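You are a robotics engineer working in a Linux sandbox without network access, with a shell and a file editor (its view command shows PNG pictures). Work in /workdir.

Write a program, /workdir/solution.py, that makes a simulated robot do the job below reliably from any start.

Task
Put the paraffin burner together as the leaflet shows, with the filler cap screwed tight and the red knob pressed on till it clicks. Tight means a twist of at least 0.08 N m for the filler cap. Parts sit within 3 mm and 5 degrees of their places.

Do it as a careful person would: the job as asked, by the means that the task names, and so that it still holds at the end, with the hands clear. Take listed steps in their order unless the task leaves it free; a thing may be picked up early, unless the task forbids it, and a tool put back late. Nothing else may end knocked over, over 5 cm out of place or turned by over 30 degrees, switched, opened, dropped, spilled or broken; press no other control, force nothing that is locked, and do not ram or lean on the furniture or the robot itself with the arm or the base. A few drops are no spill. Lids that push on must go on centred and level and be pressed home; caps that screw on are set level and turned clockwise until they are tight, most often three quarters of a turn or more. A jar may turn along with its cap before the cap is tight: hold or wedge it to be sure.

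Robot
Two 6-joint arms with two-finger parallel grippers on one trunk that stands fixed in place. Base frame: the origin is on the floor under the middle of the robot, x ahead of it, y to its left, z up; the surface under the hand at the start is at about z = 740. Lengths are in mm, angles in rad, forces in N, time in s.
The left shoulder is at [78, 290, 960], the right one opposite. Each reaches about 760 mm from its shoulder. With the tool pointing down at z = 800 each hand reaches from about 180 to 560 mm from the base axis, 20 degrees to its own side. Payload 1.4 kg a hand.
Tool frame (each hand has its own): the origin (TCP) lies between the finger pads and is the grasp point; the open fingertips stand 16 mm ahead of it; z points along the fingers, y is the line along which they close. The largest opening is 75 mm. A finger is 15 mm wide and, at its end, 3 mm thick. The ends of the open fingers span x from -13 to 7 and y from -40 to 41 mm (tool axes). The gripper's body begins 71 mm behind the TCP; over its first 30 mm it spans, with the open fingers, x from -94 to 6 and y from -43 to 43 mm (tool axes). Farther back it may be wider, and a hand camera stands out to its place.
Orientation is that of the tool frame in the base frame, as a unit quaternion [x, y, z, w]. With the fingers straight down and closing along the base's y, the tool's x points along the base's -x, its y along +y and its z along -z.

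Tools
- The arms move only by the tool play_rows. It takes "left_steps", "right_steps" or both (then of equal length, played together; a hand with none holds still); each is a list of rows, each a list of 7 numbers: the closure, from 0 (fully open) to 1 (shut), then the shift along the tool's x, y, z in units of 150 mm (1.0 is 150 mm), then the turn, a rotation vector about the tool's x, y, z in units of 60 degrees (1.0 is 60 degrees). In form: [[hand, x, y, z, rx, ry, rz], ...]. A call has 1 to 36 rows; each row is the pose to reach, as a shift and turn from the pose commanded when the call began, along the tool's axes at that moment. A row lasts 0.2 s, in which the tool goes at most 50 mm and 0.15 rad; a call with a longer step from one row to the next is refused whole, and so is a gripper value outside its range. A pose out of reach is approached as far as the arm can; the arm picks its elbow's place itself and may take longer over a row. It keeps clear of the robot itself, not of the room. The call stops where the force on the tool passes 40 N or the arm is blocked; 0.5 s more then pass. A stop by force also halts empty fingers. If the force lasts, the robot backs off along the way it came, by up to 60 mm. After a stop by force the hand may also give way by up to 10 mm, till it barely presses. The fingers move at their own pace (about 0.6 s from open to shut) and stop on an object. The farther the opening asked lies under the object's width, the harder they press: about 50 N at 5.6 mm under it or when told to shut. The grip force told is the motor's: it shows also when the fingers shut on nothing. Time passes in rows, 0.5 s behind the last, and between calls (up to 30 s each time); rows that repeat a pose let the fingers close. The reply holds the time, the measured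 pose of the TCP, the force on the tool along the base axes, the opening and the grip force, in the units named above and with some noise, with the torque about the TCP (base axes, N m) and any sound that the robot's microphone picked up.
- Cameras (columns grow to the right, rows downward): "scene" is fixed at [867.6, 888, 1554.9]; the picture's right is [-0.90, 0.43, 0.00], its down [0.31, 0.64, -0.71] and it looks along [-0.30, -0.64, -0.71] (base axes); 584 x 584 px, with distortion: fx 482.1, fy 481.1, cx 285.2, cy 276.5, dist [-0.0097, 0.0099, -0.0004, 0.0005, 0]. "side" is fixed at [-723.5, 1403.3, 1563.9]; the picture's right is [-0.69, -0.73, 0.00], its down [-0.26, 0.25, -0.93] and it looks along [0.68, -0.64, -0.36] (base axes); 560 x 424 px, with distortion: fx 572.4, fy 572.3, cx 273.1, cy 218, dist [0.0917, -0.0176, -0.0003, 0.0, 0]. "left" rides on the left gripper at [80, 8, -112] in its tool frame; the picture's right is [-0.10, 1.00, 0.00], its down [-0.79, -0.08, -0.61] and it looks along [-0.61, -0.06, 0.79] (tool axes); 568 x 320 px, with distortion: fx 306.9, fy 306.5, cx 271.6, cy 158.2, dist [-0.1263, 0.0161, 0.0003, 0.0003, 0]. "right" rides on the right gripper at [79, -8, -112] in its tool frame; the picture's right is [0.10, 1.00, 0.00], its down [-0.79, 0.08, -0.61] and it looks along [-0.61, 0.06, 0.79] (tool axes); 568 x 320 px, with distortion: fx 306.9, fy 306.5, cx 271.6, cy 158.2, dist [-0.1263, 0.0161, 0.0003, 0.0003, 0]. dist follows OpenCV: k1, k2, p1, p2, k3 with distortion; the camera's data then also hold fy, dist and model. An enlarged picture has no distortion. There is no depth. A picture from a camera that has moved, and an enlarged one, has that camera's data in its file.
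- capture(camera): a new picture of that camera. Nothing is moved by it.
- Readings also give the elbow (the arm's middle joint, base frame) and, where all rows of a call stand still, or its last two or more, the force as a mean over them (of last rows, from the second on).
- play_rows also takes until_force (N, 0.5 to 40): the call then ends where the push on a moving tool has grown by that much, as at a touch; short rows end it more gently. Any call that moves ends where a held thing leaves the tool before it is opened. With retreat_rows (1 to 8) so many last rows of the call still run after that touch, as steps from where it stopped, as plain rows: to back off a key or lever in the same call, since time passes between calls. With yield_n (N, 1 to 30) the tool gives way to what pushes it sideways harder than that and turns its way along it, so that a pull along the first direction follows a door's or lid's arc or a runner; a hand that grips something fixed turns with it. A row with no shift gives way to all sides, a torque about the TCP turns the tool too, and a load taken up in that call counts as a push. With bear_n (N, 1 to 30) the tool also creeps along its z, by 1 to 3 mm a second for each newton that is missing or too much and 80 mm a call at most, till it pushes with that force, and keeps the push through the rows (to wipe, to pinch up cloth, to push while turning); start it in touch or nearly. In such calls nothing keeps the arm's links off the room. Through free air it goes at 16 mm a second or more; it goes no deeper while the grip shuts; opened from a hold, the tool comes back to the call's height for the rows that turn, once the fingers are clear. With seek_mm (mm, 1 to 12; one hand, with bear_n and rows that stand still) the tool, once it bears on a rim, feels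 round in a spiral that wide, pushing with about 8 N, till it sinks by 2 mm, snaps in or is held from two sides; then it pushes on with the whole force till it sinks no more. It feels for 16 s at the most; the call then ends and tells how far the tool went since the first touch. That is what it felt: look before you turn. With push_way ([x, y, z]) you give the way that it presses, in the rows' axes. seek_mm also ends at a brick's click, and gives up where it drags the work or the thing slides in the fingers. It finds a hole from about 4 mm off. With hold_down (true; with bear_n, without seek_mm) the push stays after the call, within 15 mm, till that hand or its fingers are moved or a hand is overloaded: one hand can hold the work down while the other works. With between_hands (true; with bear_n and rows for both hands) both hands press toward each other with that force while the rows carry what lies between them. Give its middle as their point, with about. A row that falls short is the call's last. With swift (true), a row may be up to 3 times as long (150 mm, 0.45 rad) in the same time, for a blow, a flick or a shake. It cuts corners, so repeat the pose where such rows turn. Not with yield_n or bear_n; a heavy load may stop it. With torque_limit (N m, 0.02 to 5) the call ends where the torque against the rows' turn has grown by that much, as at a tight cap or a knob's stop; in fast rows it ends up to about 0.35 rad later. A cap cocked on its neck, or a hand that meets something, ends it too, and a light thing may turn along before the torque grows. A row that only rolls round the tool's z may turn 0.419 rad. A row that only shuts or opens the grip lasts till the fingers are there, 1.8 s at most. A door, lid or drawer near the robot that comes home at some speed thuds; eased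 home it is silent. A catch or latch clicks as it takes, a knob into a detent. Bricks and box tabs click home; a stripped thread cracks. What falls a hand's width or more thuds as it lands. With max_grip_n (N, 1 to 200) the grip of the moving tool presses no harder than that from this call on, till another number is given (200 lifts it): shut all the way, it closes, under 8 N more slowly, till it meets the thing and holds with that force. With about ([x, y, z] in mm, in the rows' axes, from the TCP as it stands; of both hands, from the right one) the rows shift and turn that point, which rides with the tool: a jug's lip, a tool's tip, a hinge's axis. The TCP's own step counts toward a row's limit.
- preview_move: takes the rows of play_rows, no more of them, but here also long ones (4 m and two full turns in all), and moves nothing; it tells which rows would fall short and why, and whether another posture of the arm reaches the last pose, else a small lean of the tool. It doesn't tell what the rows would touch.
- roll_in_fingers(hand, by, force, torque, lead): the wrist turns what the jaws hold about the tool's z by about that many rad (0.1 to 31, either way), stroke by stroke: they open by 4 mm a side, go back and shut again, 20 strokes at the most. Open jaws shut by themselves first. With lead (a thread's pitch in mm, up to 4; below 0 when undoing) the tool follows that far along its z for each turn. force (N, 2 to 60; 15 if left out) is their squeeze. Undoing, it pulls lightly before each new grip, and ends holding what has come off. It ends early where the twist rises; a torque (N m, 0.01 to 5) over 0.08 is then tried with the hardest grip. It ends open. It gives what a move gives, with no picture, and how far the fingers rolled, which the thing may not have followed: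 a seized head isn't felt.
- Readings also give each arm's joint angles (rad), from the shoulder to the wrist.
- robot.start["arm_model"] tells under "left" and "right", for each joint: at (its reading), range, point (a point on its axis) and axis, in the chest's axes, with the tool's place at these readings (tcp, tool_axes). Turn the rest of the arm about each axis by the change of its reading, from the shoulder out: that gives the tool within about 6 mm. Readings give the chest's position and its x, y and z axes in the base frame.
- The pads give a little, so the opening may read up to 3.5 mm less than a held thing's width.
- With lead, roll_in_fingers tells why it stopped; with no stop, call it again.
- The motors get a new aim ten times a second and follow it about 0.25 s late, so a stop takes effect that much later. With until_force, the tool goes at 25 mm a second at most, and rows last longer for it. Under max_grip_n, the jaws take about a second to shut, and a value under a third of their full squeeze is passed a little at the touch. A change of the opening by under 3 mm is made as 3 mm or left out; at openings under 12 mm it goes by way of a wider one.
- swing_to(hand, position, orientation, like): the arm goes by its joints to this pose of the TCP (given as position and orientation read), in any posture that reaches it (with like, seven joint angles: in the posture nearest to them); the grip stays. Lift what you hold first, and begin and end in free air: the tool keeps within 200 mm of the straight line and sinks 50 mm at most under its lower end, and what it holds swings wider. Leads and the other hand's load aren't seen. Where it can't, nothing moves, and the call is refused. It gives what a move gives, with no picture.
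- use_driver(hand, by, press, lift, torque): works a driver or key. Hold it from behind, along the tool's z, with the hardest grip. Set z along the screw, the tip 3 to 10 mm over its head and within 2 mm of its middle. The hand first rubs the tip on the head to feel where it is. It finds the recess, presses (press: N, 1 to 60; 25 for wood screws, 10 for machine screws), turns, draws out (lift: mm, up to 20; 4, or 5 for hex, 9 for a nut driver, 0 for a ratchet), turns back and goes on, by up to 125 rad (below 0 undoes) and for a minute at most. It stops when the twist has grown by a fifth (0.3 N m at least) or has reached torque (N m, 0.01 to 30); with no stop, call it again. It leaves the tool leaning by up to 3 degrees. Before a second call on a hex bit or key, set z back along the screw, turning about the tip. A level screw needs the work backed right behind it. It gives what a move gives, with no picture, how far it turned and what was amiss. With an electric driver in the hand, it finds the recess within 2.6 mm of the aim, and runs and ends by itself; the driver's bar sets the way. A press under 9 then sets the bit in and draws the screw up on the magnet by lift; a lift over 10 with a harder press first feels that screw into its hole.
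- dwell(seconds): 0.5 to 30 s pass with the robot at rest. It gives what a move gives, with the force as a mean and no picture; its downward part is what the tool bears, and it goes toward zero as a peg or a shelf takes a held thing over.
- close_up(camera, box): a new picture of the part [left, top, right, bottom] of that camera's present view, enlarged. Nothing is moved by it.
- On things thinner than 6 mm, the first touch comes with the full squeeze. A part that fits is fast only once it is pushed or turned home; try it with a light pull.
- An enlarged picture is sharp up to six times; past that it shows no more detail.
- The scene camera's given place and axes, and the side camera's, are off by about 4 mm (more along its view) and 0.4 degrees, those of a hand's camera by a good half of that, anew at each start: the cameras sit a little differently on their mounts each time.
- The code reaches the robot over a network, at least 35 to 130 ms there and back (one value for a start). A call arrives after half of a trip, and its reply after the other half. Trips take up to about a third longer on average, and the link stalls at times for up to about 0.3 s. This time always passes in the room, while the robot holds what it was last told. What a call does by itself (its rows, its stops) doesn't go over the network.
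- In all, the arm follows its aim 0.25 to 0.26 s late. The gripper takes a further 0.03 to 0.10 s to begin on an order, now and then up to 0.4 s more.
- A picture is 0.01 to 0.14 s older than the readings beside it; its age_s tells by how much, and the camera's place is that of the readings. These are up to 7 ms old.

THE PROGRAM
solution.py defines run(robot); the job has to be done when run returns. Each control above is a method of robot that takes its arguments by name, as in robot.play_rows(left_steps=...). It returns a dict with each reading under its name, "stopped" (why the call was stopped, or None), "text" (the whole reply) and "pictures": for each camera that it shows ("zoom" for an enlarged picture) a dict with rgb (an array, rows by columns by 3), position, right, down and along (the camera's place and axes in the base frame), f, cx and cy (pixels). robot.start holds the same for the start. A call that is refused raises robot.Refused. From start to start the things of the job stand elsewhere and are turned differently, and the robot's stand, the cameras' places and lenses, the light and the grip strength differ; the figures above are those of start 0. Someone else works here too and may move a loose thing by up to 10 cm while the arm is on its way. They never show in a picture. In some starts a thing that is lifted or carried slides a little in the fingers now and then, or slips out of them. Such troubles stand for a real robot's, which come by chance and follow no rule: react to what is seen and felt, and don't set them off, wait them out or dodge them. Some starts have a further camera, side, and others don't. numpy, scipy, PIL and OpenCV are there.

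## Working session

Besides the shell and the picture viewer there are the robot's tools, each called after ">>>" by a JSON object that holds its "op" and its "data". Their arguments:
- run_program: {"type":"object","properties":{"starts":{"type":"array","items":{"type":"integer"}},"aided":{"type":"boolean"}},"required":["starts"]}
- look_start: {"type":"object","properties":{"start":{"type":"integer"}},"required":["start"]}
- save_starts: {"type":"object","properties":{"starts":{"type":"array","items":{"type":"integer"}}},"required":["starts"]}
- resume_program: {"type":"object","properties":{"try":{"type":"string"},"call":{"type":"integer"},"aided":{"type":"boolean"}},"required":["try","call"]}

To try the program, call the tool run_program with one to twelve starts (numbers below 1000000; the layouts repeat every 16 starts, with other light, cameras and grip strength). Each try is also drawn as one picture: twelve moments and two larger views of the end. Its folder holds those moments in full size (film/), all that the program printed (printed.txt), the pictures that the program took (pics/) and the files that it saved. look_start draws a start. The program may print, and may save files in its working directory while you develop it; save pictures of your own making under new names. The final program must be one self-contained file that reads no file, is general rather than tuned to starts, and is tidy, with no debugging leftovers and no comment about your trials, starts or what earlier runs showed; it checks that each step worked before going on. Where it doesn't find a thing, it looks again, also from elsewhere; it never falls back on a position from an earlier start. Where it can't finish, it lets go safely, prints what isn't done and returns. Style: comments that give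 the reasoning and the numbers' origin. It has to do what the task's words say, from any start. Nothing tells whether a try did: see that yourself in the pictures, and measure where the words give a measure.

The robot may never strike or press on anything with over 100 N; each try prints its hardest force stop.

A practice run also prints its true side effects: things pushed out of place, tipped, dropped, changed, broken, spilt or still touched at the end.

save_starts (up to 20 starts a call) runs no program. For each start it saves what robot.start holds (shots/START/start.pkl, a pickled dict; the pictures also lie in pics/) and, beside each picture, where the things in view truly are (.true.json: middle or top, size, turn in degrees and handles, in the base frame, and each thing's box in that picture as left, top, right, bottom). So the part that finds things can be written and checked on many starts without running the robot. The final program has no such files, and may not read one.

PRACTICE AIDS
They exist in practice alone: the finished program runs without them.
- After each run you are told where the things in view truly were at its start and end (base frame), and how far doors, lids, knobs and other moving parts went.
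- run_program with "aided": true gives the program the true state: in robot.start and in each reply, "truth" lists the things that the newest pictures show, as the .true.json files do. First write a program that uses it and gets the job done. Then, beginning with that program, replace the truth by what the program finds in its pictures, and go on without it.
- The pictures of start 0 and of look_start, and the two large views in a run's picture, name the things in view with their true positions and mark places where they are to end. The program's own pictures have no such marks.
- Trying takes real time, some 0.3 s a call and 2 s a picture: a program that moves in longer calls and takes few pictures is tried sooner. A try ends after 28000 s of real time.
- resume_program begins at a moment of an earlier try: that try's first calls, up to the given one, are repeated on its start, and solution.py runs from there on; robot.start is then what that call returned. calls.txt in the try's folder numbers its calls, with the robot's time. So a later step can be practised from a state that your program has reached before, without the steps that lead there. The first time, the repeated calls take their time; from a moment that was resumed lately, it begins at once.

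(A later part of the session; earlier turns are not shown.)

```bash
cd /workdir && ls . src exp runs | head -120 && wc -l src/*.py && cat src/a_kin.py
```

```text
.:
dev.py
exp
layouts.pkl
mk.sh
pics
runs
shots
show.py
solution.py
src
src_v1
start0
v

exp:
alb.py
base.py
calfit.py
calfit2.py
calfit3.py
calfit4.py
calfit5.py
calfit6.py
caltest.py
caltest2.py
dbg.py
e1.py
e2.py
e3.py
e4.py
e5.py
e6.py
e7.py
e8.py
maps.py
old_hands.py

runs:
002_start14
003_start8
004_start0
005_start0
005_start7
006_start13
006_start2
007_start2
008_start13
008_start6
009_start16
009_start17
009_start18
009_start19
009_start20
009_start21
009_start22
009_start23
010_start16
010_start19
010_start22
010_start24
010_start25
010_start26
010_start27
010_start28
011_start17
011_start19
011_start20
011_start21
011_start22
011_start25
011_start29
011_start31
012_start22
013_start22

src:
a_kin.py
b_vis.py
c_parts.py
d_cal.py
e_arm.py
f_room.py
g_eyes.py
  115 src/a_kin.py
  352 src/b_vis.py
   64 src/c_parts.py
   83 src/d_cal.py
  227 src/e_arm.py
  172 src/f_room.py
  153 src/g_eyes.py
 1166 total
import copy

import cv2
import numpy as np
from scipy.sparse.csgraph import dijkstra
from scipy.spatial import ConvexHull
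from scipy.spatial.distance import cdist
from scipy.spatial.transform import Rotation

TABLE = 740.0
UP = np.array([0.0, 0.0, 1.0])


class Trouble(Exception):
    """A step didn't work out; the text says why."""


# ---------------------------------------------------------------- geometry

def unit(v):
    v = np.asarray(v, float)
    return v / np.linalg.norm(v, axis=-1, keepdims=True)


def rot(v):
    return cv2.Rodrigues(np.asarray(v, float).reshape(3, 1))[0]


def rotvec(R):
    return Rotation.from_matrix(R).as_rotvec()


def pose(p=(0, 0, 0), R=None):
    T = np.eye(4)
    T[:3, 3] = p
    if R is not None:
        T[:3, :3] = R
    return T


def inv(T):
    return pose(-T[:3, :3].T @ T[:3, 3], T[:3, :3].T)


def apply(T, points):
    return np.asarray(points, float) @ T[:3, :3].T + T[:3, 3]


def yawed(angle):
    return rot([0, 0, angle])


def heading_of(v):
    return np.arctan2(v[1], v[0])


def wrap(angle, period=2 * np.pi):
    return (angle + period / 2) % period - period / 2


def tool_axes(heading, pitch):
    """Fingers closing level, leaning out by pitch toward heading; the camera is on the near side."""
    return yawed(heading) @ rot([0, np.pi - pitch, 0])


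# Link lengths, from robot.start["arm_model"] turned back to zero readings.
SHOULDER_Z, SHOULDER_OUT = 960.0, 20.0
UPPER_ARM, FOREARM, FOREARM_BEND = 264.0, np.hypot(245.0, 60.0), np.arctan2(60.0, 245.0)
WRIST_LINK, HAND_LENGTH, HAND_OFFSET = 74.0, 166.3, 44.0
LIMITS = np.array([[-2.583, 3.019], [-1.536, 2.059], [0.035, 3.054], [-1.536, 1.536], [0.035, 3.107], [-2.059, 2.059]])


class Chain:
    """Kinematics of one arm; side is +1 for the left and -1 for the right."""

    def __init__(self, side):
        self.side = side
        self.base = np.array([60.0, 300.0 * side, SHOULDER_Z])
        self.flange = np.array([[1.0, 0, 0], [0, 0, -side], [0, side, 0]])

    def frames(self, q):
        """Tool pose, and a point and the axis of each joint."""
        s = self.side
        steps = [((0, 0, 0), (0, 0, -s)), ((SHOULDER_OUT, 0, 0), (0, 1, 0)), ((0, 0, UPPER_ARM), (0, 1, 0)),
                 ((-60.0, 0, 245.0), (0, 1, 0)), ((0, 0, WRIST_LINK), (-s, 0, 0)), ((0, 0, 0), (0, 1, 0))]
        p, R, points, axes = self.base, np.eye(3), [], []
        for (offset, axis), angle in zip(steps, q):
            p = p + R @ offset
            points.append(p)
            axes.append(R @ axis)
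            R = R @ rot(np.multiply(axis, angle))
        R = R @ self.flange
        return pose(p + R @ [HAND_OFFSET, 0, HAND_LENGTH], R), np.array(points), np.array(axes)

    def tool(self, q):
        return self.frames(q)[0]

    def joints(self, T):
        """Elbow-up joint angles for a tool pose, or None when the arm is too short."""
        s, R = self.side, T[:3, :3]
        w = T[:3, 3] - R @ [HAND_OFFSET, 0, HAND_LENGTH] - self.base
        heading = heading_of(w)
        R = yawed(-heading) @ R
        q5 = np.arccos(np.clip(-s * R[1, 2], -1, 1))
        lean = np.arctan2(R[0, 2], R[2, 2]) % (2 * np.pi)
        rest = rot([s * q5, 0, 0]) @ rot([0, -lean, 0]) @ R @ self.flange.T
        out = np.hypot(w[0], w[1]) - SHOULDER_OUT - WRIST_LINK * np.sin(lean)
        up = w[2] - WRIST_LINK * np.cos(lean)
        c = (out ** 2 + up ** 2 - UPPER_ARM ** 2 - FOREARM ** 2) / (2 * UPPER_ARM * FOREARM)
        if abs(c) > 1:
            return None
        bend = np.arccos(c)
        q2 = np.arctan2(out, up) - np.arctan2(FOREARM * np.sin(bend), UPPER_ARM + FOREARM * c)
        q3 = bend + FOREARM_BEND
        return np.array([-s * heading, q2, q3, wrap(lean - q2 - q3), q5, np.arctan2(rest[0, 2], rest[0, 0])])
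```

```bash
cd /workdir && cat src/b_vis.py
```

```text
# ---------------------------------------------------------------- shapes

class Shape:
    """A rigid set of turned bodies and blocks, with just enough to predict its edges and to keep clear of it."""

    def __init__(self, rings=(), circles=(), walls=(), lines=(), solids=()):
        self.rings = np.reshape(rings, (-1, 6))       # x, y, inner r, outer r, z0, z1: what hides things
        self.circles = np.reshape(circles, (-1, 4))   # x, y, z, r: creases that show as edges
        self.walls = np.reshape(walls, (-1, 5))       # x, y, r, z0, z1: cylinders that show an outline
        self.lines = np.reshape(lines, (-1, 6))       # both ends of a straight crease
        self.solids = np.reshape(solids, (-1, 7))     # middle, half sides and rounding of upright boxes

    def __add__(self, other):
        return Shape(*(np.vstack(pair) for pair in zip(vars(self).values(), vars(other).values())))

    def at(self, x=0.0, y=0.0, z=0.0):
        return Shape(self.rings + [x, y, 0, 0, z, z], self.circles + [x, y, z, 0],
                     self.walls + [x, y, 0, z, z], self.lines + [x, y, z, x, y, z], self.solids + [x, y, z, 0, 0, 0, 0])

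    def boxes(self):
        """The corners of a box round each solid."""
        signs = np.array([(x, y, z) for x in (-1, 1) for y in (-1, 1) for z in (-1, 1)])
        return self.solids[:, None, :3] + signs * (self.solids[:, 3:6] + self.solids[:, 6:] * [1, 1, 0])[:, None]

    def distance(self, points):
        """From each point to the nearest solid; negative inside."""
        d = np.abs(points[:, None] - self.solids[:, :3]) - self.solids[:, 3:6]
        out = np.hypot(np.maximum(d[..., 0], 0), np.maximum(d[..., 1], 0)) - self.solids[:, 6]
        inside = np.minimum(np.maximum(out, d[..., 2]), 0)
        return (np.hypot(np.maximum(out, 0), np.maximum(d[..., 2], 0)) + inside).min(1)

    def hides(self, points, eye, shrink=0.25):
        """Which points lie behind one of the rings, seen from eye."""
        if not len(self.rings):
            return np.zeros(len(points), bool)
        x, y, inner, outer, z0, z1 = self.rings.T[:, :, None]
        d = eye - points
        dz = np.where(np.abs(d[:, 2]) < 1e-6, 1e-6, d[:, 2])
        ta, tb = (z0 + shrink - points[:, 2]) / dz, (z1 - shrink - points[:, 2]) / dz
        t0, t1 = np.maximum(np.minimum(ta, tb), 0), np.minimum(np.maximum(ta, tb), 1)
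        px, py = points[:, 0] - x, points[:, 1] - y

        def radius(t):
            return np.hypot(px + t * d[:, 0], py + t * d[:, 1])
        nearest = np.clip(-(px * d[:, 0] + py * d[:, 1]) / (d[:, 0] ** 2 + d[:, 1] ** 2 + 1e-9), t0, t1)
        farthest = np.maximum(radius(t0), radius(t1))
        return ((t1 > t0) & (radius(nearest) < outer - shrink) & (farthest > inner + shrink)).any(0)

    def samples(self, eye, spacing):
        """Points along all edges, as seen from eye, and their tangents."""
        out = []
        for x, y, z, r in self.circles:
            n = int(np.clip(6.3 * r / spacing, 12, 120))
            a = (np.arange(n) + 0.5) * 2 * np.pi / n
            c, s = np.cos(a), np.sin(a)
            out.append((np.c_[x + r * c, y + r * s, np.full(n, z)], np.c_[-s, c, 0 * a]))
        straight = list(self.lines)
        for x, y, r, z0, z1 in self.walls:
            toward, half = np.arctan2(eye[1] - y, eye[0] - x), np.arccos(min(r / np.hypot(eye[0] - x, eye[1] - y), 1))
            for a in (toward - half, toward + half):
                straight.append([x + r * np.cos(a), y + r * np.sin(a), z0, x + r * np.cos(a), y + r * np.sin(a), z1])
        for line in np.reshape(straight, (-1, 2, 3)):
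            n = int(np.linalg.norm(line[1] - line[0]) / spacing) + 1
            t = (np.arange(n)[:, None] + 0.5) / n
            out.append((line[0] + t * (line[1] - line[0]), np.tile(unit(line[1] - line[0]), (n, 1))))
        return np.vstack([p for p, _ in out]), np.vstack([t for _, t in out])


def turned(levels, creases):
    """A turned body from its levels (z, bore radius, outer radius), foot first, and its creases (z, r)."""
    rings, walls, solids = [], [], []
    for (z0, in0, out0), (z1, in1, out1) in zip(levels, levels[1:]):
        if z1 > z0:
            n = 1 if (in0, out0) == (in1, out1) else int(np.ceil((z1 - z0) / 2))
            for k in range(n):
                t = np.array([k, k + 1]) / n
                bore = max(in0 + t * (in1 - in0))
                rings.append([0, 0, bore or -1, min(out0 + t * (out1 - out0)), *(z0 + t * (z1 - z0))])
            if out0 == out1 and z1 - z0 > 3:
                walls.append([0, 0, out0, z0 + 0.5, z1 - 0.5])
            solids.append([0, 0, (z0 + z1) / 2, 0, 0, (z1 - z0) / 2, max(out0, out1)])
    return Shape(rings, [(0, 0, z, r) for z, r in creases], walls, solids=solids)


def block(low, high):
    return Shape(solids=np.r_[np.add(low, high) / 2, np.subtract(high, low) / 2, 0])


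# ---------------------------------------------------------------- pictures

class View:
    """One picture with its camera; T is the camera's pose in the frame that things are sought in."""

    def __init__(self, picture, frame=np.eye(4)):
        axes = np.c_[picture["right"], picture["down"], picture["along"]]
        self.T = inv(frame) @ pose(picture["position"], Rotation.from_matrix(axes).as_matrix())
        self.f = np.array([picture["f"], picture.get("fy", picture["f"])])
        self.c = np.array([picture["cx"], picture["cy"]])
        self.rgb = np.ascontiguousarray(picture["rgb"])
        if "dist" in picture:
            K = np.array([[self.f[0], 0, self.c[0]], [0, self.f[1], self.c[1]], [0, 0, 1]])
            self.rgb = cv2.undistort(self.rgb, K, np.asarray(picture["dist"], float))
        self.size = np.array(self.rgb.shape[1::-1])
        self.free = np.ones(self.rgb.shape[:2], np.uint8)
        self.hiders = {}
        self.cache = {}

    def project(self, points):
        """Pixels and depths of points given in the frame."""
        p = (np.asarray(points, float) - self.T[:3, 3]) @ self.T[:3, :3]
        return p[..., :2] / np.maximum(p[..., 2:], 1.0) * self.f + self.c, p[..., 2]

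    def ray(self, uv):
        xy = (np.asarray(uv, float) - self.c) / self.f
        return unit(np.concatenate([xy, np.ones_like(xy[..., :1])], -1)) @ self.T[:3, :3].T

    def at_height(self, uv, z):
        d = self.ray(uv)
        return self.T[:3, 3] + d * ((z - self.T[2, 3]) / d[..., 2:])

    def sees(self, uv, border=2):
        ok = ((uv >= border) & (uv <= self.size - 1 - border)).all(-1)
        ij = np.clip(np.round(uv).astype(int), 0, self.size - 1)
        return ok & (self.free[ij[..., 1], ij[..., 0]] > 0)

    def shows(self, point, beyond=0.0):
        """Whether a point is in the picture, or less than so many mm beyond its sides."""
        uv, depth = self.project(point)
        return depth > 60 and (np.abs(uv - self.size / 2) < self.size / 2 + beyond * self.f / depth).all()

    def mask(self, corners, grow=0.0):
        """Leave out the part of the picture that a convex body covers, and grow mm more."""
        ahead = self.project(corners)[1] - 25
        cuts = [a + (b - a) * s / (s - t) for a, s in zip(corners, ahead) for b, t in zip(corners, ahead) if s > 0 > t]
        if ahead.max() > 0:
            uv, depth = self.project(np.vstack([corners[ahead > 0]] + cuts))
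            hull = cv2.convexHull(uv.astype(np.int32))
            cv2.fillConvexPoly(self.free, hull, 0)
            cv2.polylines(self.free, [hull], True, 0, int(np.clip(2 * grow * self.f[0] / depth.mean(), 1, 200)))

    def green(self):
        """The same view with only what is green in it: green is about 1.6 times red on the tank, 0.9 on the table."""
        view, image = copy.copy(self), np.log(cv2.GaussianBlur(self.rgb, (0, 0), 1.0) + 10.0)
        view.rgb, view.cache = 200 * np.clip((image[..., 1] - image[..., 0] - 0.1) / 0.15, 0, 1)[..., None] * np.ones(3), {}
        return view

    def slopes(self, shrink, blur):
        """Colour gradients at a reduced size, in units of the faintest step that stands out from the grain.

        They are taken of the logarithm, so that dim and bright light give the same contrast.
        """
        if (shrink, blur) not in self.cache:
            w, h = self.size // shrink
            image = np.log(self.rgb[:h * shrink, :w * shrink].astype(np.float32) + 30)
            image = cv2.GaussianBlur(cv2.resize(image, (w, h), interpolation=cv2.INTER_AREA), (0, 0), blur)
            gx, gy = (cv2.Sobel(image, cv2.CV_32F, *d, scale=max(blur, 0.8) * 2.5 / 8) for d in ((1, 0), (0, 1)))
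            faint = float(np.clip(3.5 * np.percentile(np.linalg.norm(gx, axis=2), 30), 0.025, 0.06))
            self.cache[shrink, blur] = gx / faint, gy / faint
        return self.cache[shrink, blur]

    def edge_maps(self, shrink):
        """Edge strength in eight directions, less what clutter gives in any direction; ninth, where the view is free."""
        if shrink not in self.cache:
            gx, gy = self.slopes(shrink, 0.4)
            free = cv2.resize(self.free, gx.shape[1::-1], interpolation=cv2.INTER_NEAREST)
            slope = [np.linalg.norm(gx * np.cos(a) + gy * np.sin(a), axis=2) for a in np.arange(8) * np.pi / 8]
            maps = [cv2.GaussianBlur(clarity(slope[k] / 1.5, slope[k - 4] / 1.5), (0, 0), 0.6) for k in range(8)]
            clutter = cv2.GaussianBlur(np.mean(maps, 0), (0, 0), 2.5)
            self.cache[shrink] = np.pad(np.array([(m - clutter) * free for m in maps] + [free]), ((0, 0), (1, 1), (1, 1)))
        return self.cache[shrink]

    def edges(self, shape, T, spacing, beyond=False):
        """A shape's edge points that show (or lie beyond the picture): in its frame, in pixels, and their normals."""
        eye = apply(inv(T), self.T[:3, 3])
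        points, tangents = shape.samples(eye, spacing)
        uv, depth = self.project(apply(T, points))
        keep = (self.sees(uv) | beyond) & (depth > 20)
        keep[keep] = ~shape.hides(points[keep], eye)
        for thing, P in self.hiders.items():
            keep[keep] = ~thing.shape.hides(apply(inv(P) @ T, points[keep]), apply(inv(P), self.T[:3, 3]), -1.0)
        points, uv = points[keep], uv[keep]
        along = self.project(apply(T, points + 0.1 * tangents[keep]))[0] - uv
        return points, uv, unit(along[:, ::-1] * [1, -1] + 1e-12)


def clarity(across, along):
    """0 to 1: how clearly there is an edge in the expected direction, from the slopes across and along it."""
    step = np.maximum(across - 1.5 * along, 0)
    return step ** 2 / (step ** 2 + 1)


def find_edges(view, uv, normal, reach):
    """Offset of the nearest clear edge along each normal, within reach pixels, and its weight."""
    blur = 1.0 if reach < 5 else 1.5 if reach < 12 else 2.5
    step = blur / 2
    offsets = np.arange(-int(reach / step) - 1, int(reach / step) + 2) * step
    grid = uv[:, None] + offsets[None, :, None] * normal[:, None]
    # The mean of three places along the edge has less grain.
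    beside = 2 * blur * normal[:, None, ::-1] * [1, -1]
    gx, gy = (np.mean([cv2.remap(g, (grid + k * beside).astype(np.float32), None, cv2.INTER_CUBIC) for k in (-1, 0, 1)], 0)
              for g in view.slopes(1, blur))
    nx, ny = normal.T[:, :, None, None]
    across, along = np.linalg.norm(gx * nx + gy * ny, axis=2) * view.sees(grid, 1), np.linalg.norm(gx * ny - gy * nx, axis=2)
    left, mid, right = across[:, :-2], across[:, 1:-1], across[:, 2:]
    weight = clarity(mid, along[:, 1:-1]) * ((mid >= left) & (mid > right) & (left * right > 0))
    best = np.argmax(weight * np.exp(-2 * (offsets[1:-1] / reach) ** 2), 1)
    left, mid, right, weight = (a[np.arange(len(uv)), best] for a in (left, mid, right, weight))
    peak = np.clip(0.5 * (left - right) / np.minimum(left - 2 * mid + right, -1e-9), -1, 1)
    return offsets[1:-1][best] + step * peak, weight


def moved(T, twist):
    """T after a shift and a turn, both along its own axes."""
    return T @ pose(twist[:3], rot(twist[3:]))


def twist_between(A, B):
    D = inv(A) @ B
    return np.r_[D[:3, 3], rotvec(D[:3, :3])]


def spread(shift, tilt, spin, pivot=(0, 0, 0)):
    """Covariance of a pose from its doubts: in mm at the pivot, in degrees about level axes and about its own z."""
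    lever = np.eye(6)
    lever[:3, 3:] = np.cross(np.eye(3), pivot)
    doubts = np.r_[np.broadcast_to(shift, 3), np.radians(np.r_[np.broadcast_to(tilt, 2), spin])]
    return (lever * doubts ** 2) @ lever.T


class Fit:
    def __init__(self, T, support=0.0, count=0, cov=None):
        self.T, self.support, self.count, self.cov = T, support, count, cov


def refine(views, shape, T, expected, cov, reaches=(1.5, 1.0, 0.6, 0.6), spacing=2.0):
    """Pull the shape's edges onto the picture's, within a shrinking reach (mm); expected and cov are the prior."""
    prior = np.linalg.inv(cov)
    for reach in reaches:
        found = []
        for view in views:
            points, uv, normal = view.edges(shape, T, spacing)
            if len(points):
                depth = view.project(apply(T, points))[1]
                pixels = max(reach * view.f[0] / np.median(depth), 2.0)
                offset, weight = find_edges(view, uv, normal, pixels)
                found.append((view, points, uv + offset[:, None] * normal, normal, weight, pixels))
        if not found:
            return Fit(T)
        for _ in range(3):
            H, g, hits = prior.copy(), prior @ twist_between(T, expected), []
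            for view, points, target, normal, weight, pixels in found:
                uv, depth = view.project(apply(T, points))
                miss = ((target - uv) * normal).sum(1)
                n = normal * view.f / depth[:, None]
                pull = np.c_[n, -(n * (uv - view.c) / view.f).sum(1)] @ view.T[:3, :3].T @ T[:3, :3]
                J = np.c_[pull, np.cross(points, pull)]
                hits.append(weight / (1 + (miss / (0.4 * pixels)) ** 2) ** 2)
                w = hits[-1] / pixels ** 2
                H += J.T @ (J * w[:, None])
                g += J.T @ (w * miss)
            T = moved(T, np.linalg.solve(H, g))
    hits = np.concatenate(hits)
    return Fit(T, float(hits.mean()), len(hits), np.linalg.inv(H))


def scan(views, shape, T, shifts, grain):
    """For each shift of T, how well the shape's edges lie on those of the pictures, to within about grain mm."""
    total, seen, count = np.zeros(len(shifts)), np.zeros(len(shifts)), 0
    for view in views:
        points, _, normal = view.edges(shape, T, 3 * grain, beyond=True)
        if len(points):
            keep = np.linspace(0, len(points) - 1, min(len(points), 300)).astype(int)
            p = apply(inv(view.T) @ T, points[keep]).astype(np.float32)
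            shrink = max(1, int(round(grain * view.f[0] / np.median(p[:, 2]))))
            maps = view.edge_maps(shrink)
            x, y, z = p.T[:, None] + (shifts @ view.T[:3, :3]).astype(np.float32).T[:, :, None]
            u, v = (np.clip((a / np.maximum(z, 1) * float(f) + float(c + 0.5)) / shrink + 1, 0, n - 1).astype(np.int32)
                    for a, f, c, n in zip((x, y), view.f, view.c, maps.shape[:0:-1]))
            direction = np.round(heading_of(normal[keep].T) * 8 / np.pi).astype(int) % 8
            total += maps[direction, v, u].sum(1)
            seen += maps[8, v, u].sum(1)
            count += len(keep)
    return total / np.maximum(seen, max(0.5 * min(count, seen.max()), 25))


def lattice(reach, grain):
    """Points grain apart in an ellipsoid with these half axes."""
    reach = np.broadcast_to(reach, 3)
    axes = [np.arange(-int(r / grain), int(r / grain) + 1) * grain for r in reach]
    points = np.stack(np.meshgrid(*axes), -1).reshape(-1, 3)
    return points[np.linalg.norm(points / np.maximum(reach, 1e-6), axis=1) < 1.15]


def peaks(scores, points, apart, count):
    """Indices of the best scores whose points are apart from each other."""
    found, scores = [], scores.copy()
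    while len(found) < count and scores.max() > 0:
        found.append(np.argmax(scores))
        scores[np.linalg.norm(points - points[found[-1]], axis=1) < apart] = 0
    return found


def locate(views, shape, T, reach, cov, variants=(np.eye(4),), grain=0.8, tries=3):
    """The best fit of a shape within reach mm (along its axes) of T, or of one of these variants of T."""
    shifts, found = lattice(reach, grain) @ T[:3, :3].T, []
    for V in variants:
        scores = scan(views, shape, T @ V, shifts, grain)
        found += [(scores[k], pose(shifts[k]) @ T @ V) for k in peaks(scores, shifts, 3 * grain, tries)]
    found.sort(key=lambda guess: -guess[0])
    reaches = [r for r in (6.0, 4.0, 2.5) if r <= 2 * grain] + [1.5, 1.0, 0.6, 0.6]
    fits = [refine(views, shape, G, T, cov, reaches) for _, G in found[:tries]]
    return max(fits, key=lambda fit: fit.support, default=Fit(T))


def tint(views, shape, T, floor):
    """A shape's colour against that of the table round it, as logarithms: brightness, red and blue less green."""
    circle = np.c_[np.cos(np.arange(16) * np.pi / 8), np.sin(np.arange(16) * np.pi / 8), np.zeros(16)]
    core = apply(T, np.vstack([[x, y, z] + circle * (max(inner, 0) + outer) / 2 for x, y, inner, outer, z0, z1 in shape.rings
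                               for z in np.linspace(z0, z1, int((z1 - z0) * outer / 150) + 3)[1:-1]]))
    middle = core.mean(0)
    table = [*middle[:2], floor] + circle * (1.5 * np.linalg.norm(core - middle, axis=1).max() + 15)
    colours = []
    for view in views:
        pixels = [uv[view.sees(uv) & (depth > 20)].round().astype(int) for uv, depth in map(view.project, (core, table))]
        if len(pixels[0]) > len(core) / 3 and len(pixels[1]) > 3:
            thing, ground = (np.median(np.log(view.rgb[uv[:, 1], uv[:, 0]] + 10.0), 0) for uv in pixels)
            colours.append(thing - ground)
    red, green, blue = np.median(colours, 0) if colours else np.full(3, np.nan)
    return np.array([(red + green + blue) / 3, red - green, blue - green])


def sweep(views, shape, centre, reach, grain, variants=(np.eye(4),)):
    """Poses that suit a shape on the level of centre and within reach mm of it, each after its score.

    A shape looks much the same anywhere in a tile of 30 grains, so its edges are worked out once for each tile.
    """
    shifts = np.stack(np.meshgrid(*[np.arange(-15, 16) * grain] * 2, [0]), -1).reshape(-1, 3)
    found = []
    for tile in centre + lattice([reach + 10, reach + 10, 0], 30 * grain):
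        near = [view for view in views if view.shows(tile + 20 * UP, 23 * grain)]
        for V in variants if near else ():
            scores = scan(near, shape, pose(tile) @ V, shifts, grain)
            found += [(scores[k], pose(tile + shifts[k]) @ V) for k in peaks(scores, shifts, 7 * grain, 2)]
    return found


def best_apart(found, apart, count):
    """The best of some scored poses that are apart from each other."""
    scores, places = np.array([0.0] + [s for s, _ in found]), np.array([np.zeros(3)] + [T[:3, 3] for _, T in found])
    return [found[k - 1] for k in peaks(scores, places, apart, count)]
```

```bash
cd /workdir && cat src/c_parts.py src/d_cal.py
```

```text
# ---------------------------------------------------------------- the burner
# All sizes were measured in enlarged pictures; z counts from each thing's foot.

def around(radius, degrees):
    return radius * np.array([np.cos(np.radians(degrees)), np.sin(np.radians(degrees))])


def tube(bore, radius, height):
    return turned([(0, bore, radius), (height, bore, radius)], [(0, radius), (height - 0.3, radius), (height, bore)])


def button(radius, height, chamfer):
    return turned([(0, 0, radius), (height - chamfer, 0, radius), (height, 0, radius - chamfer)],
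                  [(0, radius), (height - chamfer, radius), (height, radius - chamfer)])


def slab(x0, x1, y, z0, z1, degrees=0):
    """The top and upright edges of a block that spans x0 to x1 and -y to y, turned about z."""
    corners = apply(pose(R=yawed(np.radians(degrees))), [(x0, -y, z1), (x1, -y, z1), (x1, y, z1), (x0, y, z1)])
    return Shape(lines=[np.r_[a, b] for a, b in zip(corners, np.roll(corners, 1, 0))]
                 + [np.r_[a, a[:2], z0] for a in corners])


SOCKETS = [around(74.0, a) for a in (60, 180, 300)]
NECK, SPINDLE = around(62.0, 240), around(62.0, 0)
FINS = (0, 120, 240)
TANK_BODY = turned([(4, 0, 89.4), (44.8, 0, 89.4), (55, 0, 85.9)], [(44.8, 89.4), (55, 85.9)])
WICK_TUBE = turned([(55, 0, 15.1), (94, 0, 15.1), (94, 0, 11.3), (100.9, 0, 11.3), (103, 0, 9.6)],
                   [(55, 15.1), (93.8, 15.1), (100.9, 11.3), (103, 7.6)])
SOCKET = turned([(55, 6.8, 10.9), (77.4, 6.8, 10.9), (78.9, 8.1, 10.9)], [(55, 10.9), (78.9, 10.9), (77.4, 6.8)])
FILLER_NECK = turned([(55, 0, 12), (67.3, 0, 12), (69, 0, 10.3)], [(55, 12), (67.3, 12), (69.1, 8.8)]).at(*NECK)
KNOB_SPINDLE = turned([(55, 0, 8), (61, 0, 8), (61, 0, 3), (72.3, 0, 3)], [(55, 8), (61, 8), (71.8, 3)]).at(*SPINDLE)
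TANK = sum((SOCKET.at(*s) for s in SOCKETS), TANK_BODY + WICK_TUBE + FILLER_NECK + KNOB_SPINDLE)

# For a first, rough search: what is round, with the soft edge at the foot.
TANK_ROUGH = TANK_BODY + WICK_TUBE + Shape(circles=(0, 0, 3, 89.4))

KNOB, CAP = button(12.9, 19.0, 2.0), button(15.8, 18.2, 1.5)
WICK = turned([(0, 15.4, 19), (44, 15.4, 19)], [(0, 19), (22, 19), (43.8, 19), (43.8, 15.4)])
COLLAR = turned([(0, 19.5, 29.8), (22, 19.5, 29.8), (22, 19.5, 26.4), (27, 19.5, 26.4), (28, 19.5, 25.4),
                 (28, 19.5, 22.1), (35, 19.5, 22.1), (36, 19.5, 21.1)],
                [(0, 29.8), (22, 29.8), (22, 26.4), (27, 26.4), (28, 22.1), (35, 22.1), (36.2, 19.5)])
NARROW, WIDE, JACKET = tube(12.5, 14.7, 66.0), tube(23.4, 25.4, 80.4), tube(27.6, 29.8, 80.0)
SPREADER = turned([(0, 0, 9), (2, 0, 11.3), (10, 0, 11.3), (10, 0, 20), (12.1, 0, 20), (13, 0, 19), (13, 0, 7),
                   (26.5, 0, 7), (28, 0, 5.5)], [(10, 20), (12.1, 20), (13, 7), (26.5, 7)])
LEG = turned([(0, 0, 6.4), (127, 0, 6.4), (127, 0, 3.4), (136, 0, 3.4), (139, 0, 1.6)], [(127, 6.4), (127, 3.4), (138.5, 1.6)])
STAND = sum([turned([(0, 3.85, 11.3), (6.3, 3.85, 11.3)], [(6.3, 3.85), (6.3, 11.3)]).at(*s) for s in SOCKETS]
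            + [turned([(0, a, b), (5.2, a, b)], [(0, a), (0, b), (5.2, a), (5.2, b)]) for a, b in ((46, 63.8), (84, 93.8))]
            + [slab(36.3, 93.8, 2.65, 5.2, 24.8, a) for a in FINS],
            Shape(solids=[(*around(r, a), 15, 0, 0, 10, 2.65) for a in FINS for r in (39, 52, 65, 78, 91)]))
STAND_RINGS = Shape(STAND.rings[3:], STAND.circles[6:], solids=STAND.solids[3:5])
SLOTS = [np.array([x, 0, 10.0]) for x in (-50, 0, 50)]      # where the legs stand in their holder
HOLDER = slab(-78, 78, 28, 0, 32) + block((-78, -28, 0), (78, 28, 32))
FULL_HOLDER = sum((turned([(32, 0, 6.4), (137, 0, 6.4)], [(137, 6.4)]).at(*slot[:2]) for slot in SLOTS), HOLDER)

# The leaflet leans back by 30 degrees on its prop.
PAGE = np.array([(-210, -96, 1), (210, -96, 1), (210, 57, 265), (-210, 57, 265)], float)
LEAFLET = sum((block((-210, -96 + 0.58 * z, 0), (210, 96, z + 15)) for z in range(0, 265, 15)),
              Shape(lines=np.c_[PAGE, np.roll(PAGE, 1, 0)]))
# In the base frame: the plate that the arms stand on, their feet and the pole between them.
TRUNK = block((-85, -432, 805), (165, 432, 860)) + Shape(solids=[(60, 300, 910, 0, 0, 50, 56), (60, -300, 910, 0, 0, 50, 56),
                                                                 (0, 0, 1200, 0, 0, 400, 25)])


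# ---------------------------------------------------------------- calibration

class Calibration:
    """What the readings don't know, by least squares over sightings of the tank from the hands.

    Unknowns: for each arm six joint offsets, the camera's seat and the base's seat (six each); the table's z; and
    x, y and turn of the tank for each place where it has stood.
    """
    PLAY = np.radians([0.16, 0.04, 0.04, 0.06, 0.06, 0.06])      # the gears' play, new at every pose
    # The task's figures: 2 to 6 degrees at the hand (mostly the wrist's), 2 mm and 0.2 degrees at the camera.
    ARM_DOUBT = np.r_[np.radians([0.8] * 3 + [2.5] * 3), [2.5] * 3, np.radians([0.2] * 3), [8] * 3, np.radians([0.5] * 3)]
    SURPRISE = 30.0       # a cost that six degrees of freedom all but never reach by chance

    def __init__(self):
        self.x = np.r_[np.zeros(36), TABLE]
        self.sightings, self.places, self.cost = [], [], 0.0      # places: which one each sighting shows; -1 if false

    @property
    def table(self):
        return self.x[36]

    def tank(self, place=None, x=None):
        x = self.x if x is None else x
        at = 37 + 3 * (max(self.places) if place is None else place)
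        return pose(x[[at, at + 1, 36]], yawed(x[at + 2]))

    def count(self, arm):
        return sum(s[0] is arm and place >= 0 for s, place in zip(self.sightings, self.places))

    def linearise(self, sighting, x):
        """The tank's pose by one sighting, how it changes with the arm's unknowns, and the sighting's weight."""
        arm, q, seen, cov = sighting
        own = x[arm.slots]
        base = arm.footing(own)
        tool, points, axes = arm.chain.frames(q + own[:6])
        camera = base @ tool @ moved(arm.given_mount, own[6:12])
        P = camera @ seen

        def carried(F):
            """P's twist when the frame F that it rides on is moved along its own axes."""
            R = P[:3, :3].T @ F[:3, :3]
            return np.block([[R, np.cross(R.T, -apply(inv(P), F[:3, 3])).T], [np.zeros((3, 3)), R]])
        joints = np.array([carried(base @ pose(p))[:, 3:] @ a for p, a in zip(points, axes)]).T
        play = joints * self.PLAY
        return P, np.c_[joints, carried(camera), carried(base @ pose(arm.chain.base))], \
            np.linalg.inv(play @ play.T + cov / 4 + spread(0.5, 0.03, 0.03))

    def solve(self, places, rounds):
        """Cost and unknowns if the sightings show these places."""
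        x = np.r_[self.x[:37], np.zeros(3 * max(places) + 3)]
        expected = np.r_[np.zeros(36), TABLE, np.zeros(len(x) - 37)]
        prior = np.r_[self.ARM_DOUBT, self.ARM_DOUBT, 3.0, np.full(len(x) - 37, 1e6)] ** -2.0
        used = [(sighting, place) for sighting, place in zip(self.sightings, places) if place >= 0]
        for sighting, place in used:
            P = self.linearise(sighting, x)[0]
            x[37 + 3 * place:40 + 3 * place] = P[0, 3], P[1, 3], heading_of(P[:, 0])
        for _ in range(rounds):
            H, g, cost = np.diag(prior), prior * (expected - x), prior @ (expected - x) ** 2
            for sighting, place in used:
                P, by_arm, W = self.linearise(sighting, x)
                miss, J = twist_between(P, self.tank(place, x)), np.zeros((6, len(x)))
                J[:, sighting[0].slots] = by_arm
                J[:3, [37 + 3 * place, 38 + 3 * place, 36]], J[3:, 39 + 3 * place] = -P[:3, :3].T, -P[2, :3]
                H, g, cost = H + J.T @ W @ J, g + J.T @ W @ miss, cost + miss @ W @ miss
            step = np.linalg.solve(H, g)
            x, cost = x + step, cost - step @ g
        return cost + self.SURPRISE * (0.6 * max(places) + places.count(-1)), x

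    def update(self, arm, seen, cov):
        """Take in the tank's pose in the frame of an arm's camera; False if it can't be right."""
        self.sightings.append((arm, arm.q, seen, cov))
        places = self.places + [max(self.places + [0])]
        if self.solve(places, 3)[0] > self.cost + 0.5 * self.SURPRISE:
            # The tank may have been moved before one of the last sightings, or one of them may be false.
            choices = [places]
            for k in range(len(places))[-8:]:
                choices.append(places[:k] + [max(places[:k] + [-1]) + 1] * (len(places) - k))
                choices.append(places[:k] + [-1] + places[k + 1:])
            places = min((c for c in choices if max(c) >= 0), key=lambda choice: self.solve(choice, 2)[0])
        self.places, (self.cost, self.x) = places, self.solve(places, 4)
        return places[-1] >= 0
```

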